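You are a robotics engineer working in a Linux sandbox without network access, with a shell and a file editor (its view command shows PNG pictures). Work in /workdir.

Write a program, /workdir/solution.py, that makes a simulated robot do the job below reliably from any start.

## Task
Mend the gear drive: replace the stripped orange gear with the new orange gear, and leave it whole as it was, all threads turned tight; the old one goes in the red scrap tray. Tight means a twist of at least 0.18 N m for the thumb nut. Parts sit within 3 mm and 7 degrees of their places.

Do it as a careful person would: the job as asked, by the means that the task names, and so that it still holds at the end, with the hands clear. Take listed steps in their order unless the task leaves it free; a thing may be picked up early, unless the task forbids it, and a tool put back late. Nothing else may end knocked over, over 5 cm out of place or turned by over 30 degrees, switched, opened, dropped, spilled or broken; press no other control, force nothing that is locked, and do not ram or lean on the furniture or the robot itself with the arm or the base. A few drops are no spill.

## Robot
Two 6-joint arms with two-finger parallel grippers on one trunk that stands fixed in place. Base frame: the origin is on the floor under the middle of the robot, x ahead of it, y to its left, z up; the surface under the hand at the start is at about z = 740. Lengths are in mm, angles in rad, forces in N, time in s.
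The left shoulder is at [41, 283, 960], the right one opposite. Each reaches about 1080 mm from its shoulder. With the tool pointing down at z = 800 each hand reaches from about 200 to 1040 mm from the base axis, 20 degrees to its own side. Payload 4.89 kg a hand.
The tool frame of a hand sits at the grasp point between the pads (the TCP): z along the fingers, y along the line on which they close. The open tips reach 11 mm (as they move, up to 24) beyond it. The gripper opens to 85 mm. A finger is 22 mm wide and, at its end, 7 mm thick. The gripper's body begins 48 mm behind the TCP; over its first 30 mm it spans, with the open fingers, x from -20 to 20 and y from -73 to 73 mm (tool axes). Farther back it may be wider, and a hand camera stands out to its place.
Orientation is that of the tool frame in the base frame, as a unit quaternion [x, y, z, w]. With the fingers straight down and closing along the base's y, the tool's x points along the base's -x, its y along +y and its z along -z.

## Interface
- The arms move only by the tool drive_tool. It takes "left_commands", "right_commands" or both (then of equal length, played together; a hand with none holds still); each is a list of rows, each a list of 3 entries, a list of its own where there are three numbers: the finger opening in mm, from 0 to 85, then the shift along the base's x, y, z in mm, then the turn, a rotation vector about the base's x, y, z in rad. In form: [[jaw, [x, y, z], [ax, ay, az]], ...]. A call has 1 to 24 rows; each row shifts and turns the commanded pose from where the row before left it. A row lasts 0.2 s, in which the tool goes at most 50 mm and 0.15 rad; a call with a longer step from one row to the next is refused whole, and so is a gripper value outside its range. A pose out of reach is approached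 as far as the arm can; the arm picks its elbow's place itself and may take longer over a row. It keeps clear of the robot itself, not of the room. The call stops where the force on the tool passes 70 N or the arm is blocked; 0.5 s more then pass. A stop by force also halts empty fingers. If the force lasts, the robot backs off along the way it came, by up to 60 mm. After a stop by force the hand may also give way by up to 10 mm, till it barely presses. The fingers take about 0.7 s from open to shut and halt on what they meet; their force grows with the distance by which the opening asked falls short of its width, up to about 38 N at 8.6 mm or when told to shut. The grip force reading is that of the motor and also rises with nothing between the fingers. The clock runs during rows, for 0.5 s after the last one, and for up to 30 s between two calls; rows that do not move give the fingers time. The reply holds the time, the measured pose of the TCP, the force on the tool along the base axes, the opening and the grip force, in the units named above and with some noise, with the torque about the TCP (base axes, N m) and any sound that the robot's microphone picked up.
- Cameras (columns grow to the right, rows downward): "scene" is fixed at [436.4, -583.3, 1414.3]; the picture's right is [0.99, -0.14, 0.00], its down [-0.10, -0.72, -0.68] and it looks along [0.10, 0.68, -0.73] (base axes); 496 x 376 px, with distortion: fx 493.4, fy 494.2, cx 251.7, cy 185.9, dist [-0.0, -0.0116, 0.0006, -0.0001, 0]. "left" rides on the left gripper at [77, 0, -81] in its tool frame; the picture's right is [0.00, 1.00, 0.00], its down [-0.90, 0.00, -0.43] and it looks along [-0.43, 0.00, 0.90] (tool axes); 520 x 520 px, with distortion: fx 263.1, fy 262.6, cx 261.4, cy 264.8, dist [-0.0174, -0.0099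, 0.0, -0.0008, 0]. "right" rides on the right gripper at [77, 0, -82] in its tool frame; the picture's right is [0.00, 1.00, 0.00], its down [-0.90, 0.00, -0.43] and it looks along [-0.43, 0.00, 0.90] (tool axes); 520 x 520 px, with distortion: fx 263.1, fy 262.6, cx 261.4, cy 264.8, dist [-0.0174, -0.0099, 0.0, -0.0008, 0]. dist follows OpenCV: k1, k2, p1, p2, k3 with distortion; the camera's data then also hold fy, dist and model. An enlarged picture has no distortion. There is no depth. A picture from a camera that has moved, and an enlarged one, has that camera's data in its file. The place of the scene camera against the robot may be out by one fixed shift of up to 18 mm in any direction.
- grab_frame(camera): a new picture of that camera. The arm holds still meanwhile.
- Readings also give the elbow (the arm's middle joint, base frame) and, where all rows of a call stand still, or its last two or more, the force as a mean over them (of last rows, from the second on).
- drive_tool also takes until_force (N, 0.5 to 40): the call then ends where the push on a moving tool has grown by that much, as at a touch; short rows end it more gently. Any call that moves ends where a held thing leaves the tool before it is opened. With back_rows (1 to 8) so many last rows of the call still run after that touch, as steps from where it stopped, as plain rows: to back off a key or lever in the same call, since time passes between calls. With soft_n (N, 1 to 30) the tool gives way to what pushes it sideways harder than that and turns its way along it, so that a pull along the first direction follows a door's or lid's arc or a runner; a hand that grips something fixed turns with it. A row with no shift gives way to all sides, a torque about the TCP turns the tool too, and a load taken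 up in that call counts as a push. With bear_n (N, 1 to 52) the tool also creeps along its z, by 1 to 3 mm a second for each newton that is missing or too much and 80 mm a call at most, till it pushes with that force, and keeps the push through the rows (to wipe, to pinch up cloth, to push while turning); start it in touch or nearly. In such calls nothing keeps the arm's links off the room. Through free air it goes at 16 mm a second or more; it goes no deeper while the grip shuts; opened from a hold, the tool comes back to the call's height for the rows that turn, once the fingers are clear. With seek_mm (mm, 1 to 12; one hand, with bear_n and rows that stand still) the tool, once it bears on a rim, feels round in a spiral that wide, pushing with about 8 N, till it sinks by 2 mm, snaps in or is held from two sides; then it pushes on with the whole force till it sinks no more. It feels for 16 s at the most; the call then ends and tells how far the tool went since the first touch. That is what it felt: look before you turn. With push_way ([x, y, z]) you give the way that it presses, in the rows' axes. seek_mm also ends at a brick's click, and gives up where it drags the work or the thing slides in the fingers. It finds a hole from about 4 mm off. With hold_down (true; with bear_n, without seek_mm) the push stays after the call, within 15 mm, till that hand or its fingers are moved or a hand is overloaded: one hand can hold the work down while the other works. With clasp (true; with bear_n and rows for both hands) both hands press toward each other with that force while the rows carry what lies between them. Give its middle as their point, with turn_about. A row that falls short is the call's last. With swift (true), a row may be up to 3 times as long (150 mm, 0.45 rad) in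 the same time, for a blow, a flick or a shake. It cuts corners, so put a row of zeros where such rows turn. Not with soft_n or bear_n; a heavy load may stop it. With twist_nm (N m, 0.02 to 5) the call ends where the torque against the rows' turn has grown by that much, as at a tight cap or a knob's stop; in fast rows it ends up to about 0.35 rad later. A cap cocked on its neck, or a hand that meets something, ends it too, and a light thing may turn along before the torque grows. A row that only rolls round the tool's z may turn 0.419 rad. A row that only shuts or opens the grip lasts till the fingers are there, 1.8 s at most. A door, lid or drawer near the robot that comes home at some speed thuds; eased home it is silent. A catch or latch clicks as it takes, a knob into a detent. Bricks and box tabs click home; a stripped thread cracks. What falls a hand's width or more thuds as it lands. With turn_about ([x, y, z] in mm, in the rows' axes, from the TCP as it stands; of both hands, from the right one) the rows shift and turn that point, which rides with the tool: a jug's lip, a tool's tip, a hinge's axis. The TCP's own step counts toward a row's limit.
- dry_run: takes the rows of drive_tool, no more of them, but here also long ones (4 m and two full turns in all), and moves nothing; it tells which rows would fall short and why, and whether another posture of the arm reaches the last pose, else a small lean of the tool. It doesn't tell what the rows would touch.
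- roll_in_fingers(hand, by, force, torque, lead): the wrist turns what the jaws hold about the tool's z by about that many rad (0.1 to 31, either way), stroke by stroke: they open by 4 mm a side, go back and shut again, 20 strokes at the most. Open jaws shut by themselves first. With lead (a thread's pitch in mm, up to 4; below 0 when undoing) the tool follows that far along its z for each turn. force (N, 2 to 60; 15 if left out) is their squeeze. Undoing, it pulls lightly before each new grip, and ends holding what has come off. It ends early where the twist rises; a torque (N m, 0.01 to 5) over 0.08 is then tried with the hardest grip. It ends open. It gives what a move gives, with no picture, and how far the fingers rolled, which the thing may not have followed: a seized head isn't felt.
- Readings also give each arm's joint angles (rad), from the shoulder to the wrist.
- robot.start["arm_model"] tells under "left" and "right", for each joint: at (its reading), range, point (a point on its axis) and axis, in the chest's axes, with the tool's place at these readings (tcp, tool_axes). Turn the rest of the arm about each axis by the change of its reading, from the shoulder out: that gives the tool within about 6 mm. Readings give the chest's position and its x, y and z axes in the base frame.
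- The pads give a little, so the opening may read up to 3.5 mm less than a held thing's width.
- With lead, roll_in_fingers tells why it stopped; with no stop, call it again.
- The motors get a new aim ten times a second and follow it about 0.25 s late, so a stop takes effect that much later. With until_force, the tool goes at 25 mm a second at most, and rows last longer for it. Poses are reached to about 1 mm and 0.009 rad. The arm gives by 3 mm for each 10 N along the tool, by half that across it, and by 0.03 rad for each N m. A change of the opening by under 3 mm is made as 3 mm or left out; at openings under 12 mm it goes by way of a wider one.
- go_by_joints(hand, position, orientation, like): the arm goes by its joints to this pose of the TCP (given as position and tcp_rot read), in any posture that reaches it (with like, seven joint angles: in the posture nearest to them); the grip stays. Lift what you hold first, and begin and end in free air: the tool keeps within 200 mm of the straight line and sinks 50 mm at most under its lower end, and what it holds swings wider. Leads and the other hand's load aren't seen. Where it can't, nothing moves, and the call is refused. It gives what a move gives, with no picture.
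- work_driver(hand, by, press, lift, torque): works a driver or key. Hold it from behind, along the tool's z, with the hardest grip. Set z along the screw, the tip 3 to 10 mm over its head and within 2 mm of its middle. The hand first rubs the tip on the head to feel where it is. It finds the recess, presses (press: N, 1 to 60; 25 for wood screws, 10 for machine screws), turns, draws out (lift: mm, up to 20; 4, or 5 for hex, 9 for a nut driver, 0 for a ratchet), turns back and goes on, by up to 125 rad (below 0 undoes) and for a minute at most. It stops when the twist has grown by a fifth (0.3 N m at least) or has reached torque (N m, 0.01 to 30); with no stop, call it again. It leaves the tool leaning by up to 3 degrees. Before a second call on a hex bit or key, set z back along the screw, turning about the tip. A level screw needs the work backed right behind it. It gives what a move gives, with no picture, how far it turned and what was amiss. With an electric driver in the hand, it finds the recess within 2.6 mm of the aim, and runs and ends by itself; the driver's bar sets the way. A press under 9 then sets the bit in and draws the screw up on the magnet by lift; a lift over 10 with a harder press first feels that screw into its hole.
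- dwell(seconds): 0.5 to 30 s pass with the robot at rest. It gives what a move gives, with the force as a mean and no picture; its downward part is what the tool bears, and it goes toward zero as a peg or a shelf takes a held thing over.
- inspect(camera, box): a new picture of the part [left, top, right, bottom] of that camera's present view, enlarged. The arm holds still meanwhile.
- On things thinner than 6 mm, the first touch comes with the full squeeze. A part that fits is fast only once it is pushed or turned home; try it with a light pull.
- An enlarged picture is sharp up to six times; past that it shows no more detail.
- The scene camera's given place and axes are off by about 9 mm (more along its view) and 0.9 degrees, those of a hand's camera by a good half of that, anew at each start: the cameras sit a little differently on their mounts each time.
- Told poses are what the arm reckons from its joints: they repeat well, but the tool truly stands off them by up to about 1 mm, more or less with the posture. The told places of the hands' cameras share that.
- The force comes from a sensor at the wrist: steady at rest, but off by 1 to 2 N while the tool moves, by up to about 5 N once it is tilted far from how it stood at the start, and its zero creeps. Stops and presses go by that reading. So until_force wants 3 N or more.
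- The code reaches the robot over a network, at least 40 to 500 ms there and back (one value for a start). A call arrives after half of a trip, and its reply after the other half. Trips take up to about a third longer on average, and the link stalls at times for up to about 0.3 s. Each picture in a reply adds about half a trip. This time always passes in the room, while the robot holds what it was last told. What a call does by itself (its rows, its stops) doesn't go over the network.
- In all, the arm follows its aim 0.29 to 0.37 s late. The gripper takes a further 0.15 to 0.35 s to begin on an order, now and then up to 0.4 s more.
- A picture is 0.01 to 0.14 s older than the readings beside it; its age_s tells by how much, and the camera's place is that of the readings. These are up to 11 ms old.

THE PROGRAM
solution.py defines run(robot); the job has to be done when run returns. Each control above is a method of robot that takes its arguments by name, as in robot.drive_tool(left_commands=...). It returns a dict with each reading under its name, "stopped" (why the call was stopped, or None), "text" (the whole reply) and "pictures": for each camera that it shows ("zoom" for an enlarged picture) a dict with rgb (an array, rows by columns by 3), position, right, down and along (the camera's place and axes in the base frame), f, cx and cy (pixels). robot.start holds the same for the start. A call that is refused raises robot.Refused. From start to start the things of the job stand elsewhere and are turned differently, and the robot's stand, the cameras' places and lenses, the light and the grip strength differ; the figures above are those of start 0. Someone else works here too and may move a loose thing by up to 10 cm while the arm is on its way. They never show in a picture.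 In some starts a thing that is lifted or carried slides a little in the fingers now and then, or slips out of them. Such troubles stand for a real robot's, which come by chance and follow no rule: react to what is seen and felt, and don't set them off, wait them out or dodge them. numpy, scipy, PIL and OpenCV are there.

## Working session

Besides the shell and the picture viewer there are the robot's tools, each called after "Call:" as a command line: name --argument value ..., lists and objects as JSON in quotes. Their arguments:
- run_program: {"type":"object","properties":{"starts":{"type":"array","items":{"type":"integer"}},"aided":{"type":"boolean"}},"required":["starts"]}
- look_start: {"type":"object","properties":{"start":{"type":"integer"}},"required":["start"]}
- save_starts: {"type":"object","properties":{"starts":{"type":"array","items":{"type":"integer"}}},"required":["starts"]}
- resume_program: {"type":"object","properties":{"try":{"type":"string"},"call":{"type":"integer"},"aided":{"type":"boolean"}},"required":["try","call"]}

Start 0 reads:
clock: 0.0
left_position: [595.5, 209.7, 994.4]
left_tcp_rot: [0.0, 1.0, 0.0, 0.0]
left_force: [0.0, 0.0, 0.0]
left_moment: [0.0, 0.0, 0.0]
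left_finger_gap: 85.3
left_grip_force: 0.1
left_joint angles: [0.14, 0.22, 0.0, 1.712, 1.932, 1.571, 0.14]
left_elbow: [151.0, 399.9, 1375.1]
right_position: [532.1, -176.4, 1047.2]
right_tcp_rot: [0.0, 1.0, 0.0, 0.0]
right_force: [0.0, 0.0, 0.0]
right_moment: [0.0, 0.0, 0.0]
right_finger_gap: 85.3
right_grip_force: 0.0
right_joint angles: [0.222, 0.079, 0.0, 1.735, 1.813, 1.571, 0.222]
right_elbow: [90.8, -406.0, 1384.1]
chest position: [0.1, 0.1, 960.0]
chest axes: [[1.0, 0.0, 0.0], [0.0, 1.0, 0.0], [0.0, 0.0, 1.0]]
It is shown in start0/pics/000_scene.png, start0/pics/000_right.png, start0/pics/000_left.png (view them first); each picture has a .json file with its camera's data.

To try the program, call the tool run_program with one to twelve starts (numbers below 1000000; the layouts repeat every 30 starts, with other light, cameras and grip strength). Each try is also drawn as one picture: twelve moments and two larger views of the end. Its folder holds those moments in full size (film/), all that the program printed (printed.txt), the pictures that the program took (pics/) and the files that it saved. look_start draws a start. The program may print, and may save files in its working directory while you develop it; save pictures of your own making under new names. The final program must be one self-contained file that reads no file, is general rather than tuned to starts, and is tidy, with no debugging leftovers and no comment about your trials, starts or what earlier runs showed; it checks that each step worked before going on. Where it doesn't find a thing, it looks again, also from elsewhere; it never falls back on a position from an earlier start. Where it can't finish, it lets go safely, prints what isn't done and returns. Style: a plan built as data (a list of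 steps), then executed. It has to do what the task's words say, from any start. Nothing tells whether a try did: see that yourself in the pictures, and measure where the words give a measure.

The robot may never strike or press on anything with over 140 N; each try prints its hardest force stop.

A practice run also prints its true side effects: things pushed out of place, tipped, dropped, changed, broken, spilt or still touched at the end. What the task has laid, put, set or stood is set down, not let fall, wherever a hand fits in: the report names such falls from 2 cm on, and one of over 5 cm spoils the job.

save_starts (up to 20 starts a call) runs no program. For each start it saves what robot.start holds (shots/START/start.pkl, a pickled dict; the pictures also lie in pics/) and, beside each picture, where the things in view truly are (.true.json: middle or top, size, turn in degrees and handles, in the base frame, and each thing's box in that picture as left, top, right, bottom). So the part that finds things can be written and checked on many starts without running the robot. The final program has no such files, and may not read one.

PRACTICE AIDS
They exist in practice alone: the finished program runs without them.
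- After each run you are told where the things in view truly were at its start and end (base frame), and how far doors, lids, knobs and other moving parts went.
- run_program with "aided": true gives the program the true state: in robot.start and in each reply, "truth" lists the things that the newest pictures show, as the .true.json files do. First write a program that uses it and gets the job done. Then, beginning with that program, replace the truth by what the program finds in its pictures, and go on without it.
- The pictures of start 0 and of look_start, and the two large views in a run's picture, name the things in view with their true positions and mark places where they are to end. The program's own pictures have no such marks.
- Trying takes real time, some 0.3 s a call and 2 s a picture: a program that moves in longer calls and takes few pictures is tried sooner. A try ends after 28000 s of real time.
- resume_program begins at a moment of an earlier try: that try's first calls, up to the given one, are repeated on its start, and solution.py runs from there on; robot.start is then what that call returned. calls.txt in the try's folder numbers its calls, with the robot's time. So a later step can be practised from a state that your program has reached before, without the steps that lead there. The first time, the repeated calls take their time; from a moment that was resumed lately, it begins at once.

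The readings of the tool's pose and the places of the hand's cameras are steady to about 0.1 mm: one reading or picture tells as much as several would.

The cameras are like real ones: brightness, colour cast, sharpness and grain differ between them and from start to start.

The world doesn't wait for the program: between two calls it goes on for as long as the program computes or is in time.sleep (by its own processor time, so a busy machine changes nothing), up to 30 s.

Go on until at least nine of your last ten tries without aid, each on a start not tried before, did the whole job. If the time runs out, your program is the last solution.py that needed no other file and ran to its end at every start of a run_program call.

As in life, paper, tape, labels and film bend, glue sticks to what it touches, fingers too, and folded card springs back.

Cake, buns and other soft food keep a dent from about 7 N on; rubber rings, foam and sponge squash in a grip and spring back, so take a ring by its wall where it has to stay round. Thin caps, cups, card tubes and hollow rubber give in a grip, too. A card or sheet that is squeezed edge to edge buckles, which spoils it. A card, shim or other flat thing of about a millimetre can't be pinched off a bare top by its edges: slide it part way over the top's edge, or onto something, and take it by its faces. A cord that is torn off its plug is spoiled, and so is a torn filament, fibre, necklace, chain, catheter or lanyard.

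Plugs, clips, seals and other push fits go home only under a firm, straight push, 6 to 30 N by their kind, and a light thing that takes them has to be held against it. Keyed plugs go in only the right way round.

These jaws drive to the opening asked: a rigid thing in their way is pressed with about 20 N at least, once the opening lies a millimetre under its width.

```bash
cd /workdir; ls -laR . | head -50; cat start0/pics/*.json
```

```text
.:
total 16
drwxr-xr-x  4 agent agent 4096 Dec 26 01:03 .
drwxr-xr-x 22 root  root  4096 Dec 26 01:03 ..
drwxr-xr-x  2 agent agent 4096 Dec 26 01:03 pics
drwxr-xr-x  3 agent agent 4096 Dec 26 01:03 start0

./pics:
total 8
drwxr-xr-x 2 agent agent 4096 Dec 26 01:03 .
drwxr-xr-x 4 agent agent 4096 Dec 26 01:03 ..

./start0:
total 12
drwxr-xr-x 3 agent agent 4096 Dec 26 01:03 .
drwxr-xr-x 4 agent agent 4096 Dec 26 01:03 ..
drwxr-xr-x 2 agent agent 4096 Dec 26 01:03 pics

./start0/pics:
total 1048
drwxr-xr-x 2 agent agent   4096 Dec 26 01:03 .
drwxr-xr-x 3 agent agent   4096 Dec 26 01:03 ..
-rw-r--r-- 1 agent agent    266 Jan  1  1970 000_left.json
-rw-r--r-- 1 agent agent 370727 Jan  1  1970 000_left.png
-rw-r--r-- 1 agent agent    270 Jan  1  1970 000_right.json
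-rw-r--r-- 1 agent agent 361964 Jan  1  1970 000_right.png
-rw-r--r-- 1 agent agent    274 Jan  1  1970 000_scene.json
-rw-r--r-- 1 agent agent 315119 Jan  1  1970 000_scene.png
{"position": [519.2, 210.0, 1074.3], "right": [-0.0004, 1.0, -0.0], "down": [0.9033, 0.0005, 0.429], "along": [0.429, 0.0001, -0.9033], "f": 263.1, "cx": 261.4, "cy": 264.8, "fy": 262.6, "dist": [-0.0174, -0.0099, 0.0, -0.0008, 0], "model": "radial", "age_s": 0.031}{"position": [455.0, -176.3, 1129.2], "right": [-0.0003, 1.0, -0.0002], "down": [0.9033, 0.0004, 0.4291], "along": [0.4291, -0.0, -0.9033], "f": 263.1, "cx": 261.4, "cy": 264.8, "fy": 262.6, "dist": [-0.0174, -0.0099, 0.0, -0.0008, 0], "model": "radial", "age_s": 0.023}{"position": [436.4, -583.3, 1414.3], "right": [0.9898, -0.1423, 0.0], "down": [-0.1037, -0.7213, -0.6849], "along": [0.0975, 0.6779, -0.7287], "f": 493.4, "cx": 251.7, "cy": 185.9, "fy": 494.2, "dist": [-0.0, -0.0116, 0.0006, -0.0001, 0], "model": "radial", "age_s": 0.028}
```

View /workdir/start0/pics/000_scene.png

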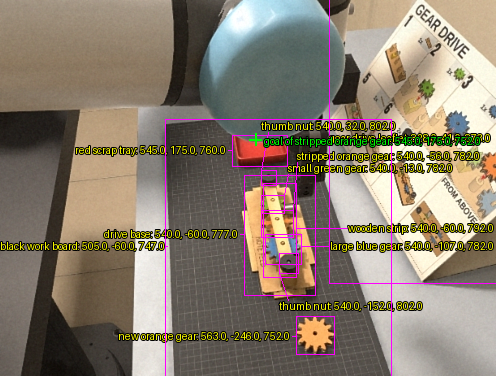

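View /workdir/start0/pics/000_right.png

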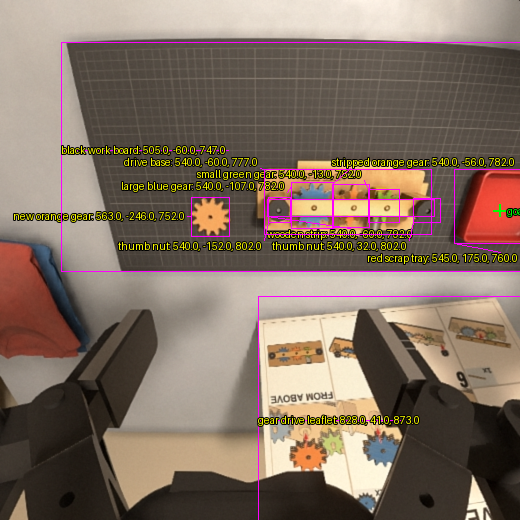

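View /workdir/start0/pics/000_left.png

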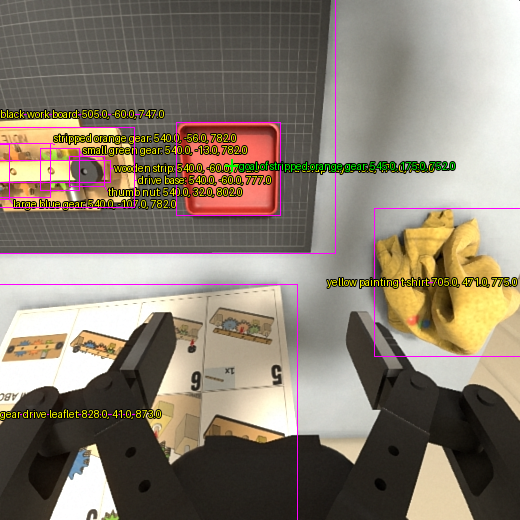

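Call:
save_starts --starts '[0,1,2,3,4,5,6,7,8,9,10,11,12,13,14,15,16,17,18,19]'

```text
shots/0: start.pkl, pics/000_scene.true.json, pics/000_right.true.json, pics/000_left.true.json
shots/1: start.pkl, pics/000_scene.true.json, pics/000_right.true.json, pics/000_left.true.json
shots/2: start.pkl, pics/000_scene.true.json, pics/000_right.true.json, pics/000_left.true.json
shots/3: start.pkl, pics/000_scene.true.json, pics/000_right.true.json, pics/000_left.true.json
shots/4: start.pkl, pics/000_scene.true.json, pics/000_right.true.json, pics/000_left.true.json
shots/5: start.pkl, pics/000_scene.true.json, pics/000_right.true.json, pics/000_left.true.json
shots/6: start.pkl, pics/000_scene.true.json, pics/000_right.true.json, pics/000_left.true.json
shots/7: start.pkl, pics/000_scene.true.json, pics/000_right.true.json, pics/000_left.true.json
shots/8: start.pkl, pics/000_scene.true.json, pics/000_right.true.json, pics/000_left.true.json
shots/9: start.pkl, pics/000_scene.true.json, pics/000_right.true.json, pics/000_left.true.json
shots/10: start.pkl, pics/000_scene.true.json, pics/000_right.true.json, pics/000_left.true.json
shots/11: start.pkl, pics/000_scene.true.json, pics/000_right.true.json, pics/000_left.true.json
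shots/12: start.pkl, pics/000_scene.true.json, pics/000_right.true.json, pics/000_left.true.json
shots/13: start.pkl, pics/000_scene.true.json, pics/000_right.true.json, pics/000_left.true.json
shots/14: start.pkl, pics/000_scene.true.json, pics/000_right.true.json, pics/000_left.true.json
shots/15: start.pkl, pics/000_scene.true.json, pics/000_right.true.json, pics/000_left.true.json
shots/16: start.pkl, pics/000_scene.true.json, pics/000_right.true.json, pics/000_left.true.json
shots/17: start.pkl, pics/000_scene.true.json, pics/000_right.true.json, pics/000_left.true.json
shots/18: start.pkl, pics/000_scene.true.json, pics/000_right.true.json, pics/000_left.true.json
shots/19: start.pkl, pics/000_scene.true.json, pics/000_right.true.json, pics/000_left.true.json
```

```bash
cd /workdir; ls shots shots/0 shots/0/pics; nproc; free -g; python3 -c "import cv2, numpy, scipy; print(cv2.__version__, numpy.__version__, scipy.__version__)"; python3 --version
```

```text
shots:
0
1
10
11
12
13
14
15
16
17
18
19
2
3
4
5
6
7
8
9

shots/0:
pics
start.pkl

shots/0/pics:
000_left.json
000_left.png
000_left.true.json
000_right.json
000_right.png
000_right.true.json
000_scene.json
000_scene.png
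000_scene.true.json
2
               total        used        free      shared  buff/cache   available
Mem:               3           0           3           0           0           3
Swap:              0           0           0
4.12.0 2.3.5 1.16.1
Python 3.13.15
```

Call:
save_starts --starts '[20,21,22,23,24,25,26,27,28,29]'

```text
shots/20: start.pkl, pics/000_scene.true.json, pics/000_right.true.json, pics/000_left.true.json
shots/21: start.pkl, pics/000_scene.true.json, pics/000_right.true.json, pics/000_left.true.json
shots/22: start.pkl, pics/000_scene.true.json, pics/000_right.true.json, pics/000_left.true.json
shots/23: start.pkl, pics/000_scene.true.json, pics/000_right.true.json, pics/000_left.true.json
shots/24: start.pkl, pics/000_scene.true.json, pics/000_right.true.json, pics/000_left.true.json
shots/25: start.pkl, pics/000_scene.true.json, pics/000_right.true.json, pics/000_left.true.json
shots/26: start.pkl, pics/000_scene.true.json, pics/000_right.true.json, pics/000_left.true.json
shots/27: start.pkl, pics/000_scene.true.json, pics/000_right.true.json, pics/000_left.true.json
shots/28: start.pkl, pics/000_scene.true.json, pics/000_right.true.json, pics/000_left.true.json
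shots/29: start.pkl, pics/000_scene.true.json, pics/000_right.true.json, pics/000_left.true.json
```

```bash
cd /workdir; python3 -m json.tool shots/0/pics/000_right.true.json | tr -d ' \n' | sed 's/},{/},\n{/g'; echo; python3 -c "
import pickle
d=pickle.load(open('shots/0/start.pkl','rb'))
for k,v in d.items():
    if k=='pictures':
        for c,p in v.items(): print(c,{a:(b if a!='rgb' else b.shape) for a,b in p.items()})
    else: print(k,':',v)
"
```

```text
{"time_s":0.0,"things":[{"name":"smallgreengear","centre":[540.0,-13.0,782.0],"size":[42.0,42.0,9.0],"yaw":-70.0,"tilt":0,"foot_top_z":[778.0,787.0],"box":[368,189,399,222]},
{"name":"neworangegear","centre":[563.0,-246.0,752.0],"size":[55.0,55.0,9.0],"yaw":-132.0,"tilt":0,"foot_top_z":[748.0,757.0],"box":[191,197,229,236]},
{"name":"largebluegear","centre":[540.0,-107.0,782.0],"size":[58.0,59.0,9.0],"yaw":-90.0,"tilt":0,"foot_top_z":[778.0,787.0],"box":[291,182,333,228]},
{"name":"woodenstrip","centre":[540.0,-60.0,792.0],"size":[212.0,20.0,5.0],"yaw":-90.0,"tilt":0,"foot_top_z":[790.0,795.0],"box":[267,199,434,216]},
{"name":"thumbnut","centre":[540.0,32.0,802.0],"size":[28.0,28.0,15.0],"yaw":-90.0,"tilt":0,"foot_top_z":[795.0,810.0],"box":[413,198,440,222]},
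{"name":"thumbnut","centre":[540.0,-152.0,802.0],"size":[28.0,28.0,15.0],"yaw":-90.0,"tilt":0,"foot_top_z":[795.0,810.0],"box":[268,197,290,222]},
{"name":"strippedorangegear","centre":[540.0,-56.0,782.0],"size":[55.0,55.0,9.0],"yaw":-90.0,"tilt":0,"foot_top_z":[778.0,787.0],"box":[332,184,369,227]},
{"name":"redscraptray","top":[545.0,175.0,752.0],"size":[100.0,90.0],"yaw":-90.0},
{"name":"redscraptray","centre":[545.0,175.0,760.0],"size":[110.0,100.0,24.0],"yaw":-90.0,"tilt":0,"foot_top_z":[748.0,772.0],"box":[454,169,546,243]},
{"name":"drivebase","centre":[540.0,-60.0,777.0],"size":[216.0,84.0,59.0],"yaw":-90.0,"tilt":0,"foot_top_z":[748.0,807.0],"box":[264,169,431,234]},
{"name":"blackworkboard","centre":[505.0,-60.0,747.0],"size":[680.0,300.0,14.0],"yaw":-90.0,"tilt":0,"foot_top_z":[740.0,754.0],"box":[61,42,546,271]},
{"name":"geardriveleaflet","centre":[828.0,41.0,873.0],"size":[420.0,193.0,265.0],"yaw":-84.0,"tilt":0,"foot_top_z":[740.0,1005.0],"box":[258,296,546,546]},
{"name":"yellowpaintingt-shirt","centre":[705.0,471.0,775.0],"corners":[[605.0,499.0,746.0],[642.0,369.0,748.0],[790.0,433.0,750.0],[773.0,580.0,744.0]],"top_z":867.0,"own_corners":[[710.0,552.0,742.0],[728.0,476.0,741.0],[607.0,455.0,741.0],[778.0,532.0,743.0]],"lies_open":0.17,"neck":[652.0,379.0,742.0]}]}
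stopped : None
text : clock: 0.0
left_position: [595.5, 209.7, 994.4]
left_tcp_rot: [0.0, 1.0, 0.0, 0.0]
left_force: [0.0, 0.0, 0.0]
left_moment: [0.0, 0.0, 0.0]
left_finger_gap: 85.3
left_grip_force: 0.1
left_joint angles: [0.14, 0.22, 0.0, 1.712, 1.932, 1.571, 0.14]
left_elbow: [151.0, 399.9, 1375.1]
right_position: [532.1, -176.4, 1047.2]
right_tcp_rot: [0.0, 1.0, 0.0, 0.0]
right_force: [0.0, 0.0, 0.0]
right_moment: [0.0, 0.0, 0.0]
right_finger_gap: 85.3
right_grip_force: 0.0
right_joint angles: [0.222, 0.079, 0.0, 1.735, 1.813, 1.571, 0.222]
right_elbow: [90.8, -406.0, 1384.1]
chest position: [0.1, 0.1, 960.0]
chest axes: [[1.0, 0.0, 0.0], [0.0, 1.0, 0.0], [0.0, 0.0, 1.0]]
clock : 0.0
left_position : [595.5, 209.7, 994.4]
left_tcp_rot : [0.0, 1.0, 0.0, 0.0]
left_force : [0.0, 0.0, 0.0]
left_moment : [0.0, 0.0, 0.0]
left_finger_gap : 85.3
left_grip_force : 0.1
left_joint angles : [0.14, 0.22, 0.0, 1.712, 1.932, 1.571, 0.14]
left_elbow : [151.0, 399.9, 1375.1]
right_position : [532.1, -176.4, 1047.2]
right_tcp_rot : [0.0, 1.0, 0.0, 0.0]
right_force : [0.0, 0.0, 0.0]
right_moment : [0.0, 0.0, 0.0]
right_finger_gap : 85.3
right_grip_force : 0.0
right_joint angles : [0.222, 0.079, 0.0, 1.735, 1.813, 1.571, 0.222]
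right_elbow : [90.8, -406.0, 1384.1]
chest position : [0.1, 0.1, 960.0]
chest axes : [[1.0, 0.0, 0.0], [0.0, 1.0, 0.0], [0.0, 0.0, 1.0]]
scene {'position': array([ 436.4, -583.3, 1414.3]), 'right': array([ 0.9898, -0.1423,  0.    ]), 'down': array([-0.1037, -0.7213, -0.6849]), 'along': array([ 0.0975,  0.6779, -0.7287]), 'f': 493.4, 'cx': 251.7, 'cy': 185.9, 'fy': 494.2, 'dist': array([-0.    , -0.0116,  0.0006, -0.0001,  0.    ]), 'model': 'radial', 'age_s': 0.028, 'rgb': (376, 496, 3)}
right {'position': array([ 455. , -176.3, 1129.2]), 'right': array([-3.e-04,  1.e+00, -2.e-04]), 'down': array([9.033e-01, 4.000e-04, 4.291e-01]), 'along': array([ 0.4291, -0.    , -0.9033]), 'f': 263.1, 'cx': 261.4, 'cy': 264.8, 'fy': 262.6, 'dist': array([-0.0174, -0.0099,  0.    , -0.0008,  0.    ]), 'model': 'radial', 'age_s': 0.023, 'rgb': (520, 520, 3)}
left {'position': array([ 519.2,  210. , 1074.3]), 'right': array([-4.e-04,  1.e+00, -0.e+00]), 'down': array([9.033e-01, 5.000e-04, 4.290e-01]), 'along': array([ 4.290e-01,  1.000e-04, -9.033e-01]), 'f': 263.1, 'cx': 261.4, 'cy': 264.8, 'fy': 262.6, 'dist': array([-0.0174, -0.0099,  0.    , -0.0008,  0.    ]), 'model': 'radial', 'age_s': 0.031, 'rgb': (520, 520, 3)}
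arm_model : {'left': {'at': [0.13928, 0.21974, 0.0, 1.71199, 1.93138, 1.57062, 0.1391], 'range': [[-2.96706, 2.96706], [-1.65806, 1.95477], [0.0, 0.0], [0.03491, 2.86234], [-1.15192, 4.76475], [-2.96706, 2.96706], [-3.05433, 3.05433]], 'point': [[60.0, 420.0, 0.0], [40.9, 283.3, 0.0], [40.9, 283.3, 0.0], [150.8, 400.2, 414.8], [514.0, 349.3, 276.3], [496.4, 223.6, 276.3], [595.4, 209.7, 176.3]], 'axis': [[0.0, 0.0, -1.0], [0.1388, 0.9903, 0.0], [0.0, 0.0, 0.0], [0.1388, 0.9903, 0.0], [-0.1388, -0.9903, 0.0], [0.9903, -0.1388, -0.0004], [0.0004, 0.0001, 1.0]], 'slides': [False, False, False, False, False, False, False], 'tcp': [595.3, 209.6, 34.2], 'tool_axes': [[-1.0, 0.0001, 0.0004], [0.0001, 1.0, -0.0001], [-0.0004, -0.0001, -1.0]]}, 'right': {'at': [0.22148, 0.07906, 0.0, 1.73503, 1.81375, 1.57132, 0.22166], 'range': [[-2.96706, 2.96706], [-1.65806, 1.95477], [0.0, 0.0], [0.03491, 2.86234], [-1.15192, 4.76475], [-2.96706, 2.96706], [-3.05433, 3.05433]], 'point': [[60.0, -420.0, 0.0], [29.7, -285.4, 0.0], [29.7, -285.4, 0.0], [91.2, -405.8, 423.7], [462.4, -322.2, 329.3], [434.5, -198.3, 329.3], [532.0, -176.4, 229.2]], 'axis': [[0.0, 0.0, 1.0], [-0.2197, 0.9756, 0.0], [0.0, 0.0, 0.0], [-0.2197, 0.9756, 0.0], [0.2197, -0.9756, 0.0], [-0.9756, -0.2197, 0.0003], [-0.0002, -0.0006, -1.0]], 'slides': [False, False, False, False, False, False, False], 'tcp': [532.0, -176.5, 87.2], 'tool_axes': [[-1.0, 0.0002, 0.0002], [0.0002, 1.0, -0.0006], [-0.0002, -0.0006, -1.0]]}}
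```

```bash
cd /workdir; mkdir -p dev; cat > dev/summ.py <<'E'
import json,pickle,glob
for s in range(30):
    th={}
    for c in ['scene','left','right']:
        for t in json.load(open(f'shots/{s}/pics/000_{c}.true.json'))['things']:
            if 'centre' in t: th[(t['name'],tuple(t['centre']))]=t
    d=pickle.load(open(f'shots/{s}/start.pkl','rb'))
    print('==',s,d['left_position'],d['right_position'],d['left_tcp_rot'],d['right_tcp_rot'],d['chest position'],d['pictures']['scene']['position'])
    for k in sorted(th):
        t=th[k]; print('   ',t['name'],t['centre'],t.get('size'),t.get('yaw'),t.get('foot_top_z'))
E
python3 dev/summ.py | head -230
```

```text
== 0 [595.5, 209.7, 994.4] [532.1, -176.4, 1047.2] [0.0, 1.0, 0.0, 0.0] [0.0, 1.0, 0.0, 0.0] [0.1, 0.1, 960.0] [ 436.4 -583.3 1414.3]
    black work board [505.0, -60.0, 747.0] [680.0, 300.0, 14.0] -90.0 [740.0, 754.0]
    drive base [540.0, -60.0, 777.0] [216.0, 84.0, 59.0] -90.0 [748.0, 807.0]
    gear drive leaflet [828.0, 41.0, 873.0] [420.0, 193.0, 265.0] -84.0 [740.0, 1005.0]
    large blue gear [540.0, -107.0, 782.0] [58.0, 59.0, 9.0] -90.0 [778.0, 787.0]
    new orange gear [563.0, -246.0, 752.0] [55.0, 55.0, 9.0] -132.0 [748.0, 757.0]
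    red scrap tray [545.0, 175.0, 760.0] [110.0, 100.0, 24.0] -90.0 [748.0, 772.0]
    small green gear [540.0, -13.0, 782.0] [42.0, 42.0, 9.0] -70.0 [778.0, 787.0]
    stripped orange gear [540.0, -56.0, 782.0] [55.0, 55.0, 9.0] -90.0 [778.0, 787.0]
    thumb nut [540.0, -152.0, 802.0] [28.0, 28.0, 15.0] -90.0 [795.0, 810.0]
    thumb nut [540.0, 32.0, 802.0] [28.0, 28.0, 15.0] -90.0 [795.0, 810.0]
    wooden strip [540.0, -60.0, 792.0] [212.0, 20.0, 5.0] -90.0 [790.0, 795.0]
    yellow painting t-shirt [705.0, 471.0, 775.0] None None None
== 1 [623.2, 124.3, 1031.8] [587.6, -352.1, 1061.9] [0.0, 1.0, 0.0, 0.0] [-0.001, 1.0, 0.001, 0.0] [-0.0, 0.1, 960.0] [ 274.3 -678.2 1324.5]
    black work board [455.0, -110.0, 747.0] [680.0, 300.0, 14.0] -90.0 [740.0, 754.0]
    drive base [490.0, -110.0, 777.0] [216.0, 84.0, 59.0] -90.0 [748.0, 807.0]
    folded blue t-shirt [669.0, -648.0, 750.0] [215.0, 244.0, 21.0] -91.0 [738.0, 762.0]
    folded red t-shirt [660.0, -653.0, 771.0] [215.0, 244.0, 21.0] -89.0 [761.0, 781.0]
    gear drive leaflet [785.0, -50.0, 873.0] [420.0, 193.0, 265.0] -76.0 [740.0, 1005.0]
    large blue gear [490.0, -156.0, 782.0] [58.0, 59.0, 9.0] -90.0 [778.0, 787.0]
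    new orange gear [550.0, -287.0, 752.0] [55.0, 55.0, 9.0] 28.0 [748.0, 757.0]
    red scrap tray [495.0, 125.0, 760.0] [110.0, 100.0, 24.0] -90.0 [748.0, 772.0]
    small green gear [490.0, -63.0, 782.0] [42.0, 42.0, 9.0] -70.0 [778.0, 787.0]
    stripped orange gear [490.0, -105.0, 782.0] [55.0, 55.0, 9.0] -90.0 [778.0, 787.0]
    thumb nut [490.0, -202.0, 802.0] [28.0, 28.0, 15.0] -90.0 [795.0, 810.0]
    thumb nut [490.0, -18.0, 802.0] [28.0, 28.0, 15.0] -90.0 [795.0, 810.0]
    wooden strip [490.0, -110.0, 792.0] [212.0, 20.0, 5.0] -90.0 [790.0, 795.0]
    yellow painting t-shirt [655.0, 421.0, 775.0] None None None
== 2 [524.8, 197.1, 992.8] [538.4, -278.5, 1047.4] [0.001, 1.0, 0.0, 0.0] [-0.001, 1.0, 0.0, 0.0] [0.1, 0.2, 959.9] [ 313.6 -196.9 1625.2]
    black work board [505.0, -60.0, 747.0] [680.0, 300.0, 14.0] -90.0 [740.0, 754.0]
    drive base [540.0, -60.0, 777.0] [216.0, 84.0, 59.0] -90.0 [748.0, 807.0]
    gear drive leaflet [831.0, -21.0, 873.0] [420.0, 193.0, 265.0] -94.0 [740.0, 1005.0]
    large blue gear [540.0, -107.0, 782.0] [58.0, 59.0, 9.0] -90.0 [778.0, 787.0]
    new orange gear [588.0, -239.0, 752.0] [55.0, 55.0, 9.0] -151.0 [748.0, 757.0]
    red scrap tray [545.0, 175.0, 760.0] [110.0, 100.0, 24.0] -90.0 [748.0, 772.0]
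    small green gear [540.0, -13.0, 782.0] [42.0, 42.0, 9.0] -70.0 [778.0, 787.0]
    stripped orange gear [540.0, -56.0, 782.0] [55.0, 55.0, 9.0] -90.0 [778.0, 787.0]
    thumb nut [540.0, -152.0, 802.0] [28.0, 28.0, 15.0] -90.0 [795.0, 810.0]
    thumb nut [540.0, 32.0, 802.0] [28.0, 28.0, 15.0] -90.0 [795.0, 810.0]
    wooden strip [540.0, -60.0, 792.0] [212.0, 20.0, 5.0] -90.0 [790.0, 795.0]
    yellow painting t-shirt [705.0, 471.0, 775.0] None None None
== 3 [670.2, 314.9, 1051.1] [535.3, -166.3, 1088.1] [0.0, 1.0, 0.0, 0.0] [0.0, 1.0, 0.0, 0.0] [-0.0, -0.1, 960.0] [ 274.3 -565.4 1392.8]
    black work board [455.0, -10.0, 747.0] [680.0, 300.0, 14.0] -90.0 [740.0, 754.0]
    drive base [490.0, -10.0, 777.0] [216.0, 84.0, 59.0] -90.0 [748.0, 807.0]
    gear drive leaflet [784.0, 77.0, 873.0] [420.0, 193.0, 265.0] -92.0 [740.0, 1005.0]
    large blue gear [490.0, -57.0, 782.0] [58.0, 59.0, 9.0] -90.0 [778.0, 787.0]
    new orange gear [551.0, -199.0, 752.0] [55.0, 55.0, 9.0] 134.0 [748.0, 757.0]
    red scrap tray [495.0, 225.0, 760.0] [110.0, 100.0, 24.0] -90.0 [748.0, 772.0]
    small green gear [490.0, 37.0, 782.0] [42.0, 42.0, 9.0] -70.0 [778.0, 787.0]
    stripped orange gear [490.0, -6.0, 782.0] [55.0, 55.0, 9.0] -90.0 [778.0, 787.0]
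    thumb nut [490.0, -102.0, 802.0] [28.0, 28.0, 15.0] -90.0 [795.0, 810.0]
    thumb nut [490.0, 82.0, 802.0] [28.0, 28.0, 15.0] -90.0 [795.0, 810.0]
    wooden strip [490.0, -10.0, 792.0] [212.0, 20.0, 5.0] -90.0 [790.0, 795.0]
    yellow painting t-shirt [655.0, 521.0, 775.0] None None None
== 4 [701.4, 367.2, 1051.4] [652.8, -189.3, 1003.5] [0.0, 1.0, 0.0, 0.0] [-0.001, 1.0, 0.0, 0.0] [-0.1, -0.1, 960.1] [ 405.8 -645.6 1200.2]
    black work board [505.0, -10.0, 747.0] [680.0, 300.0, 14.0] -90.0 [740.0, 754.0]
    drive base [540.0, -10.0, 777.0] [216.0, 84.0, 59.0] -90.0 [748.0, 807.0]
    folded blue t-shirt [718.0, -548.0, 750.0] [215.0, 244.0, 21.0] -91.0 [738.0, 762.0]
    folded red t-shirt [710.0, -553.0, 771.0] [215.0, 244.0, 21.0] -89.0 [761.0, 781.0]
    gear drive leaflet [837.0, 12.0, 873.0] [420.0, 193.0, 265.0] -76.0 [740.0, 1005.0]
    large blue gear [540.0, -57.0, 782.0] [58.0, 59.0, 9.0] -90.0 [778.0, 787.0]
    new orange gear [439.0, -82.0, 752.0] [55.0, 55.0, 9.0] 83.0 [748.0, 757.0]
    red scrap tray [545.0, 225.0, 760.0] [110.0, 100.0, 24.0] -90.0 [748.0, 772.0]
    small green gear [540.0, 37.0, 782.0] [42.0, 42.0, 9.0] -70.0 [778.0, 787.0]
    stripped orange gear [540.0, -6.0, 782.0] [55.0, 55.0, 9.0] -90.0 [778.0, 787.0]
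    thumb nut [540.0, -102.0, 802.0] [28.0, 28.0, 15.0] -90.0 [795.0, 810.0]
    thumb nut [540.0, 82.0, 802.0] [28.0, 28.0, 15.0] -90.0 [795.0, 810.0]
    wooden strip [540.0, -10.0, 792.0] [212.0, 20.0, 5.0] -90.0 [790.0, 795.0]
    yellow painting t-shirt [705.0, 521.0, 775.0] None None None
== 5 [536.8, 162.5, 1022.4] [628.6, -286.8, 1069.6] [-0.001, 1.0, 0.0, 0.0] [0.0, 1.0, 0.0, 0.0] [0.1, 0.0, 959.9] [ 157.3  254.4 1514.7]
    black work board [455.0, -110.0, 747.0] [680.0, 300.0, 14.0] -90.0 [740.0, 754.0]
    drive base [490.0, -110.0, 777.0] [216.0, 84.0, 59.0] -90.0 [748.0, 807.0]
    gear drive leaflet [773.0, -47.0, 873.0] [420.0, 193.0, 265.0] -80.0 [740.0, 1005.0]
    large blue gear [490.0, -157.0, 782.0] [58.0, 59.0, 9.0] -90.0 [778.0, 787.0]
    new orange gear [373.0, -110.0, 752.0] [55.0, 55.0, 9.0] 60.0 [748.0, 757.0]
    red scrap tray [495.0, 125.0, 760.0] [110.0, 100.0, 24.0] -90.0 [748.0, 772.0]
    small green gear [490.0, -63.0, 782.0] [42.0, 42.0, 9.0] -70.0 [778.0, 787.0]
    stripped orange gear [490.0, -106.0, 782.0] [55.0, 55.0, 9.0] -90.0 [778.0, 787.0]
    thumb nut [490.0, -202.0, 802.0] [28.0, 28.0, 15.0] -90.0 [795.0, 810.0]
    thumb nut [490.0, -18.0, 802.0] [28.0, 28.0, 15.0] -90.0 [795.0, 810.0]
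    wooden strip [490.0, -110.0, 792.0] [212.0, 20.0, 5.0] -90.0 [790.0, 795.0]
    yellow painting t-shirt [655.0, 421.0, 775.0] None None None
== 6 [515.8, 299.0, 1029.2] [667.4, -220.1, 1024.7] [0.0, 1.0, 0.0, 0.0] [0.0, 1.0, 0.0, 0.0] [-0.3, -0.1, 960.0] [ 200.6   70.6 1663.2]
    black work board [405.0, -10.0, 747.0] [680.0, 300.0, 14.0] -90.0 [740.0, 754.0]
    drive base [440.0, -10.0, 777.0] [216.0, 84.0, 59.0] -90.0 [748.0, 807.0]
    folded blue t-shirt [618.0, -548.0, 750.0] [215.0, 244.0, 21.0] -91.0 [738.0, 762.0]
    folded red t-shirt [610.0, -553.0, 771.0] [215.0, 244.0, 21.0] -89.0 [761.0, 781.0]
    gear drive leaflet [739.0, 43.0, 873.0] [420.0, 193.0, 265.0] -92.0 [740.0, 1005.0]
    large blue gear [440.0, -57.0, 782.0] [58.0, 59.0, 9.0] -90.0 [778.0, 787.0]
    new orange gear [383.0, -225.0, 752.0] [55.0, 55.0, 9.0] -56.0 [748.0, 757.0]
    red scrap tray [445.0, 225.0, 760.0] [110.0, 100.0, 24.0] -90.0 [748.0, 772.0]
    small green gear [440.0, 37.0, 782.0] [42.0, 42.0, 9.0] -70.0 [778.0, 787.0]
    stripped orange gear [440.0, -6.0, 782.0] [55.0, 55.0, 9.0] -90.0 [778.0, 787.0]
    thumb nut [440.0, -102.0, 802.0] [28.0, 28.0, 15.0] -90.0 [795.0, 810.0]
    thumb nut [440.0, 82.0, 802.0] [28.0, 28.0, 15.0] -90.0 [795.0, 810.0]
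    wooden strip [440.0, -10.0, 792.0] [212.0, 20.0, 5.0] -90.0 [790.0, 795.0]
    yellow painting t-shirt [605.0, 521.0, 775.0] None None None
== 7 [554.9, 216.0, 1076.7] [621.9, -428.8, 1043.8] [0.0, 1.0, 0.0, 0.0] [0.0, 1.0, 0.0, 0.0] [0.1, 0.1, 959.8] [ 137.4  341.5 1567.5]
    folded blue t-shirt [618.0, -648.0, 750.0] [215.0, 244.0, 21.0] -91.0 [738.0, 762.0]
    folded red t-shirt [610.0, -653.0, 771.0] [215.0, 244.0, 21.0] -89.0 [761.0, 781.0]
    gear drive leaflet [706.0, -29.0, 873.0] [420.0, 193.0, 265.0] -92.0 [740.0, 1005.0]
    large blue gear [440.0, -157.0, 782.0] [58.0, 59.0, 9.0] -90.0 [778.0, 787.0]
    new orange gear [395.0, -296.0, 752.0] [55.0, 55.0, 9.0] 139.0 [748.0, 757.0]
    red scrap tray [445.0, 125.0, 760.0] [110.0, 100.0, 24.0] -90.0 [748.0, 772.0]
    small green gear [440.0, -63.0, 782.0] [42.0, 42.0, 9.0] -70.0 [778.0, 787.0]
    stripped orange gear [440.0, -106.0, 782.0] [55.0, 55.0, 9.0] -90.0 [778.0, 787.0]
    thumb nut [440.0, -202.0, 802.0] [28.0, 28.0, 15.0] -90.0 [795.0, 810.0]
    thumb nut [440.0, -18.0, 802.0] [28.0, 28.0, 15.0] -90.0 [795.0, 810.0]
    wooden strip [440.0, -110.0, 792.0] [212.0, 20.0, 5.0] -90.0 [790.0, 795.0]
    yellow painting t-shirt [605.0, 421.0, 775.0] None None None
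== 8 [640.4, 88.7, 999.0] [601.7, -496.1, 1010.1] [-0.001, 1.0, 0.0, -0.001] [0.0, 1.0, 0.0, 0.0] [0.0, -0.1, 959.9] [ 290.1  251.7 1523. ]
    black work board [505.0, -210.0, 747.0] [680.0, 300.0, 14.0] -90.0 [740.0, 754.0]
    drive base [540.0, -210.0, 777.0] [216.0, 84.0, 59.0] -90.0 [748.0, 807.0]
    folded blue t-shirt [719.0, -748.0, 750.0] [215.0, 244.0, 21.0] -91.0 [738.0, 762.0]
    folded red t-shirt [710.0, -753.0, 771.0] [215.0, 244.0, 21.0] -89.0 [761.0, 781.0]
    gear drive leaflet [810.0, -114.0, 873.0] [420.0, 193.0, 265.0] -95.0 [740.0, 1005.0]
    large blue gear [540.0, -256.0, 782.0] [58.0, 59.0, 9.0] -90.0 [778.0, 787.0]
    new orange gear [592.0, -380.0, 752.0] [55.0, 55.0, 9.0] -106.0 [748.0, 757.0]
    red scrap tray [545.0, 25.0, 760.0] [110.0, 100.0, 24.0] -90.0 [748.0, 772.0]
    small green gear [540.0, -163.0, 782.0] [42.0, 42.0, 9.0] -70.0 [778.0, 787.0]
    stripped orange gear [540.0, -205.0, 782.0] [55.0, 55.0, 9.0] -90.0 [778.0, 787.0]
    thumb nut [540.0, -302.0, 802.0] [28.0, 28.0, 15.0] -90.0 [795.0, 810.0]
    thumb nut [540.0, -118.0, 802.0] [28.0, 28.0, 15.0] -90.0 [795.0, 810.0]
    wooden strip [540.0, -210.0, 792.0] [212.0, 20.0, 5.0] -90.0 [790.0, 795.0]
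    yellow painting t-shirt [705.0, 321.0, 775.0] None None None
== 9 [554.1, 84.0, 1030.2] [576.6, -339.9, 1025.1] [-0.001, 1.0, 0.0, 0.0] [-0.001, 1.0, 0.0, 0.0] [0.1, -0.2, 960.0] [ 334.8 -170.5 1637.1]
    black work board [505.0, -160.0, 747.0] [680.0, 300.0, 14.0] -90.0 [740.0, 754.0]
    drive base [540.0, -160.0, 777.0] [216.0, 84.0, 59.0] -90.0 [748.0, 807.0]
    gear drive leaflet [799.0, -84.0, 873.0] [420.0, 193.0, 265.0] -91.0 [740.0, 1005.0]
    large blue gear [540.0, -206.0, 782.0] [58.0, 59.0, 9.0] -90.0 [778.0, 787.0]
    new orange gear [447.0, -191.0, 752.0] [55.0, 55.0, 9.0] 6.0 [748.0, 757.0]
    red scrap tray [545.0, 75.0, 760.0] [110.0, 100.0, 24.0] -90.0 [748.0, 772.0]
    small green gear [540.0, -113.0, 782.0] [42.0, 42.0, 9.0] -70.0 [778.0, 787.0]
    stripped orange gear [540.0, -155.0, 782.0] [55.0, 55.0, 9.0] -90.0 [778.0, 787.0]
    thumb nut [540.0, -252.0, 802.0] [28.0, 28.0, 15.0] -90.0 [795.0, 810.0]
    thumb nut [540.0, -68.0, 802.0] [28.0, 28.0, 15.0] -90.0 [795.0, 810.0]
    wooden strip [540.0, -160.0, 792.0] [212.0, 20.0, 5.0] -90.0 [790.0, 795.0]
    yellow painting t-shirt [705.0, 371.0, 775.0] None None None
== 10 [520.1, 208.5, 1051.2] [630.1, -356.1, 1084.9] [0.0, 1.0, 0.0, 0.0] [-0.001, 1.0, -0.002, 0.002] [-0.0, -0.2, 960.0] [ 164.8 -652.  1375.3]
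    black work board [455.0, -110.0, 747.0] [680.0, 300.0, 14.0] -90.0 [740.0, 754.0]
    drive base [490.0, -110.0, 777.0] [216.0, 84.0, 59.0] -90.0 [748.0, 807.0]
    folded blue t-shirt [669.0, -648.0, 750.0] [215.0, 244.0, 21.0] -91.0 [738.0, 762.0]
    folded red t-shirt [660.0, -653.0, 771.0] [215.0, 244.0, 21.0] -89.0 [761.0, 781.0]
    gear drive leaflet [750.0, -81.0, 873.0] [420.0, 193.0, 265.0] -83.0 [740.0, 1005.0]
    large blue gear [490.0, -156.0, 782.0] [58.0, 59.0, 9.0] -90.0 [778.0, 787.0]
    new orange gear [380.0, -287.0, 752.0] [55.0, 55.0, 9.0] -74.0 [748.0, 757.0]
    red scrap tray [495.0, 125.0, 760.0] [110.0, 100.0, 24.0] -90.0 [748.0, 772.0]
    small green gear [490.0, -63.0, 782.0] [42.0, 42.0, 9.0] -70.0 [778.0, 787.0]
    stripped orange gear [490.0, -105.0, 782.0] [55.0, 55.0, 9.0] -90.0 [778.0, 787.0]
    thumb nut [490.0, -202.0, 802.0] [28.0, 28.0, 15.0] -90.0 [795.0, 810.0]
    thumb nut [490.0, -18.0, 802.0] [28.0, 28.0, 15.0] -90.0 [795.0, 810.0]
    wooden strip [490.0, -110.0, 792.0] [212.0, 20.0, 5.0] -90.0 [790.0, 795.0]
    yellow painting t-shirt [655.0, 421.0, 775.0] None None None
== 11 [541.2, 145.8, 1090.0] [689.5, -384.6, 1043.2] [0.0, 1.0, 0.0, 0.0] [0.0, 1.0, 0.0, 0.0] [-0.1, -0.1, 959.9] [ 464.9  534.4 1401.3]
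    black work board [455.0, -110.0, 747.0] [680.0, 300.0, 14.0] -90.0 [740.0, 754.0]
    drive base [490.0, -110.0, 777.0] [216.0, 84.0, 59.0] -90.0 [748.0, 807.0]
    folded blue t-shirt [668.0, -648.0, 750.0] [215.0, 244.0, 21.0] -91.0 [738.0, 762.0]
    folded red t-shirt [660.0, -653.0, 771.0] [215.0, 244.0, 21.0] -89.0 [761.0, 781.0]
    gear drive leaflet [796.0, -55.0, 873.0] [420.0, 193.0, 265.0] -101.0 [740.0, 1005.0]
    large blue gear [490.0, -157.0, 782.0] [58.0, 59.0, 9.0] -90.0 [778.0, 787.0]
    new orange gear [582.0, -170.0, 752.0] [55.0, 55.0, 9.0] 15.0 [748.0, 757.0]
    red scrap tray [495.0, 125.0, 760.0] [110.0, 100.0, 24.0] -90.0 [748.0, 772.0]
    small green gear [490.0, -63.0, 782.0] [42.0, 42.0, 9.0] -70.0 [778.0, 787.0]
    stripped orange gear [490.0, -106.0, 782.0] [55.0, 55.0, 9.0] -90.0 [778.0, 787.0]
    thumb nut [490.0, -202.0, 802.0] [28.0, 28.0, 15.0] -90.0 [795.0, 810.0]
    thumb nut [490.0, -18.0, 802.0] [28.0, 28.0, 15.0] -90.0 [795.0, 810.0]
    wooden strip [490.0, -110.0, 792.0] [212.0, 20.0, 5.0] -90.0 [790.0, 795.0]
    yellow painting t-shirt [655.0, 421.0, 775.0] None None None
== 12 [558.5, 50.1, 1096.0] [594.6, -515.6, 1029.9] [0.0, 1.0, -0.001, 0.0] [0.0, 1.0, 0.0, 0.0] [0.2, -0.1, 960.2] [ 177.6 -860.6 1319.1]
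    black work board [405.0, -160.0, 747.0] [680.0, 300.0, 14.0] -90.0 [740.0, 754.0]
    drive base [440.0, -160.0, 777.0] [216.0, 84.0, 59.0] -90.0 [748.0, 807.0]
    folded blue t-shirt [619.0, -698.0, 750.0] [215.0, 244.0, 21.0] -91.0 [738.0, 762.0]
    folded red t-shirt [610.0, -703.0, 771.0] [215.0, 244.0, 21.0] -89.0 [761.0, 781.0]
    gear drive leaflet [736.0, -70.0, 873.0] [420.0, 193.0, 265.0] -92.0 [740.0, 1005.0]
    large blue gear [440.0, -206.0, 782.0] [58.0, 59.0, 9.0] -90.0 [778.0, 787.0]
    new orange gear [320.0, -362.0, 752.0] [55.0, 55.0, 9.0] 160.0 [748.0, 757.0]
    red scrap tray [445.0, 75.0, 760.0] [110.0, 100.0, 24.0] -90.0 [748.0, 772.0]
    small green gear [440.0, -113.0, 782.0] [42.0, 42.0, 9.0] -70.0 [778.0, 787.0]
    stripped orange gear [440.0, -155.0, 782.0] [55.0, 55.0, 9.0] -90.0 [778.0, 787.0]
    thumb nut [440.0, -252.0, 802.0] [28.0, 28.0, 15.0] -90.0 [795.0, 810.0]
    thumb nut [440.0, -68.0, 802.0] [28.0, 28.0, 15.0] -90.0 [795.0, 810.0]
    wooden strip [440.0, -160.0, 792.0] [212.0, 20.0, 5.0] -90.0 [790.0, 795.0]
== 13 [521.1, 206.2, 1017.9] [520.6, -208.4, 1050.8] [0.0, 1.0, 0.0, -0.001] [0.0, 1.0, 0.0, 0.001] [0.1, 0.1, 959.9] [ 257.4  -53.5 1637. ]
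    black work board [505.0, -60.0, 747.0] [680.0, 300.0, 14.0] -90.0 [740.0, 754.0]
    drive base [540.0, -60.0, 777.0] [216.0, 84.0, 59.0] -90.0 [748.0, 807.0]
    gear drive leaflet [846.0, -54.0, 873.0] [420.0, 193.0, 265.0] -97.0 [740.0, 1005.0]
    large blue gear [540.0, -107.0, 782.0] [58.0, 59.0, 9.0] -90.0 [778.0, 787.0]
    new orange gear [454.0, -234.0, 752.0] [55.0, 55.0, 9.0] -141.0 [748.0, 757.0]
    red scrap tray [545.0, 175.0, 760.0] [110.0, 100.0, 24.0] -90.0 [748.0, 772.0]
    small green gear [540.0, -13.0, 782.0] [42.0, 42.0, 9.0] -70.0 [778.0, 787.0]
    stripped orange gear [540.0, -56.0, 782.0] [55.0, 55.0, 9.0] -90.0 [778.0, 787.0]
    thumb nut [540.0, -152.0, 802.0] [28.0, 28.0, 15.0] -90.0 [795.0, 810.0]
    thumb nut [540.0, 32.0, 802.0] [28.0, 28.0, 15.0] -90.0 [795.0, 810.0]
    wooden strip [540.0, -60.0, 792.0] [212.0, 20.0, 5.0] -90.0 [790.0, 795.0]
    yellow painting t-shirt [705.0, 471.0, 775.0] None None None
== 14 [549.5, 110.6, 1058.7] [598.3, -416.4, 1017.9] [0.0, 1.0, 0.0, 0.0] [0.0, 1.0, 0.0, 0.0] [-0.1, -0.0, 960.1] [ -61.6 -934.9 1559.2]
    black work board [405.0, -160.0, 747.0] [680.0, 300.0, 14.0] -90.0 [740.0, 754.0]
    drive base [440.0, -160.0, 777.0] [216.0, 84.0, 59.0] -90.0 [748.0, 807.0]
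    folded blue t-shirt [618.0, -698.0, 750.0] [215.0, 244.0, 21.0] -91.0 [738.0, 762.0]
    folded red t-shirt [610.0, -703.0, 771.0] [215.0, 244.0, 21.0] -89.0 [761.0, 781.0]
    gear drive leaflet [706.0, -112.0, 873.0] [420.0, 193.0, 265.0] -96.0 [740.0, 1005.0]
    large blue gear [440.0, -207.0, 782.0] [58.0, 59.0, 9.0] -90.0 [778.0, 787.0]
    new orange gear [388.0, -349.0, 752.0] [55.0, 55.0, 9.0] 50.0 [748.0, 757.0]
    red scrap tray [445.0, 75.0, 760.0] [110.0, 100.0, 24.0] -90.0 [748.0, 772.0]
    small green gear [440.0, -113.0, 782.0] [42.0, 42.0, 9.0] -70.0 [778.0, 787.0]
    stripped orange gear [440.0, -156.0, 782.0] [55.0, 55.0, 9.0] -90.0 [778.0, 787.0]
    thumb nut [440.0, -252.0, 802.0] [28.0, 28.0, 15.0] -90.0 [795.0, 810.0]
    thumb nut [440.0, -68.0, 802.0] [28.0, 28.0, 15.0] -90.0 [795.0, 810.0]
    wooden strip [440.0, -160.0, 792.0] [212.0, 20.0, 5.0] -90.0 [790.0, 795.0]
    yellow painting t-shirt [605.0, 371.0, 775.0] None None None
== 15 [540.2, 149.7, 1064.5] [665.6, -432.9, 1030.9] [0.0, 1.0, 0.0, 0.0] [0.0, 1.0, 0.0, -0.001] [0.0, -0.0, 960.0] [ 166.3  287.8 1530.6]
    black work board [455.0, -110.0, 747.0] [680.0, 300.0, 14.0] -90.0 [740.0, 754.0]
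    drive base [490.0, -110.0, 777.0] [216.0, 84.0, 59.0] -90.0 [748.0, 807.0]
    folded blue t-shirt [668.0, -648.0, 750.0] [215.0, 244.0, 21.0] -91.0 [738.0, 762.0]
    folded red t-shirt [660.0, -653.0, 771.0] [215.0, 244.0, 21.0] -89.0 [761.0, 781.0]
    gear drive leaflet [797.0, -75.0, 873.0] [420.0, 193.0, 265.0] -86.0 [740.0, 1005.0]
    large blue gear [490.0, -157.0, 782.0] [58.0, 59.0, 9.0] -90.0 [778.0, 787.0]
    new orange gear [523.0, -265.0, 752.0] [55.0, 55.0, 9.0] 76.0 [748.0, 757.0]
    red scrap tray [495.0, 125.0, 760.0] [110.0, 100.0, 24.0] -90.0 [748.0, 772.0]
    small green gear [490.0, -63.0, 782.0] [42.0, 42.0, 9.0] -70.0 [778.0, 787.0]
    stripped orange gear [490.0, -106.0, 782.0] [55.0, 55.0, 9.0] -90.0 [778.0, 787.0]
    thumb nut [490.0, -202.0, 802.0] [28.0, 28.0, 15.0] -90.0 [795.0, 810.0]
    thumb nut [490.0, -18.0, 802.0] [28.0, 28.0, 15.0] -90.0 [795.0, 810.0]
    wooden strip [490.0, -110.0, 792.0] [212.0, 20.0, 5.0] -90.0 [790.0, 795.0]
    yellow painting t-shirt [655.0, 421.0, 775.0] None None None
== 16 [648.6, 209.7, 1045.1] [594.0, -269.5, 1096.5] [0.001, 1.0, 0.0, 0.001] [0.0, 1.0, 0.0, 0.0] [0.0, -0.1, 960.1] [ 335.1  645.1 1343.9]
    black work board [455.0, -60.0, 747.0] [680.0, 300.0, 14.0] -90.0 [740.0, 754.0]
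    drive base [490.0, -60.0, 777.0] [216.0, 84.0, 59.0] -90.0 [748.0, 807.0]
    gear drive leaflet [804.0, 66.0, 873.0] [420.0, 193.0, 265.0] -100.0 [740.0, 1005.0]
    large blue gear [490.0, -107.0, 782.0] [58.0, 59.0, 9.0] -90.0 [778.0, 787.0]Traceback (most recent call last):
  File "/workdir/dev/summ.py", line 10, in <module>
    t=th[k]; print('   ',t['name'],t['centre'],t.get('size'),t.get('yaw'),t.get('foot_top_z'))
             ~~~~~^^^^^^^^^^^^^^^^^^^^^^^^^^^^^^^^^^^^^^^^^^^^^^^^^^^^^^^^^^^^^^^^^^^^^^^^^^^^
BrokenPipeError: [Errno 32] Broken pipe
```

```bash
cd /workdir; cat > dev/mont.py <<'E'
import pickle,numpy as np,cv2
from PIL import Image
for g in range(5):
    rows=[]
    for s in range(g*6,g*6+6):
        d=pickle.load(open(f'shots/{s}/start.pkl','rb'))
        ims=[]
        for c in ['scene','right','left']:
            im=d['pictures'][c]['rgb']
            h=330; im=cv2.resize(im,(int(im.shape[1]*h/im.shape[0]),h),interpolation=cv2.INTER_AREA)
            ims.append(im)
        r=np.hstack(ims); r=cv2.resize(r,(1000,300),interpolation=cv2.INTER_AREA)
        cv2.putText(r,str(s),(5,25),0,0.9,(255,0,255),2)
        rows.append(r)
    Image.fromarray(np.hstack([np.vstack(rows[:3]),np.vstack(rows[3:])])).save(f'dev/m{g}.png')
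E
python3 dev/mont.py
```

```text
(no output)
```

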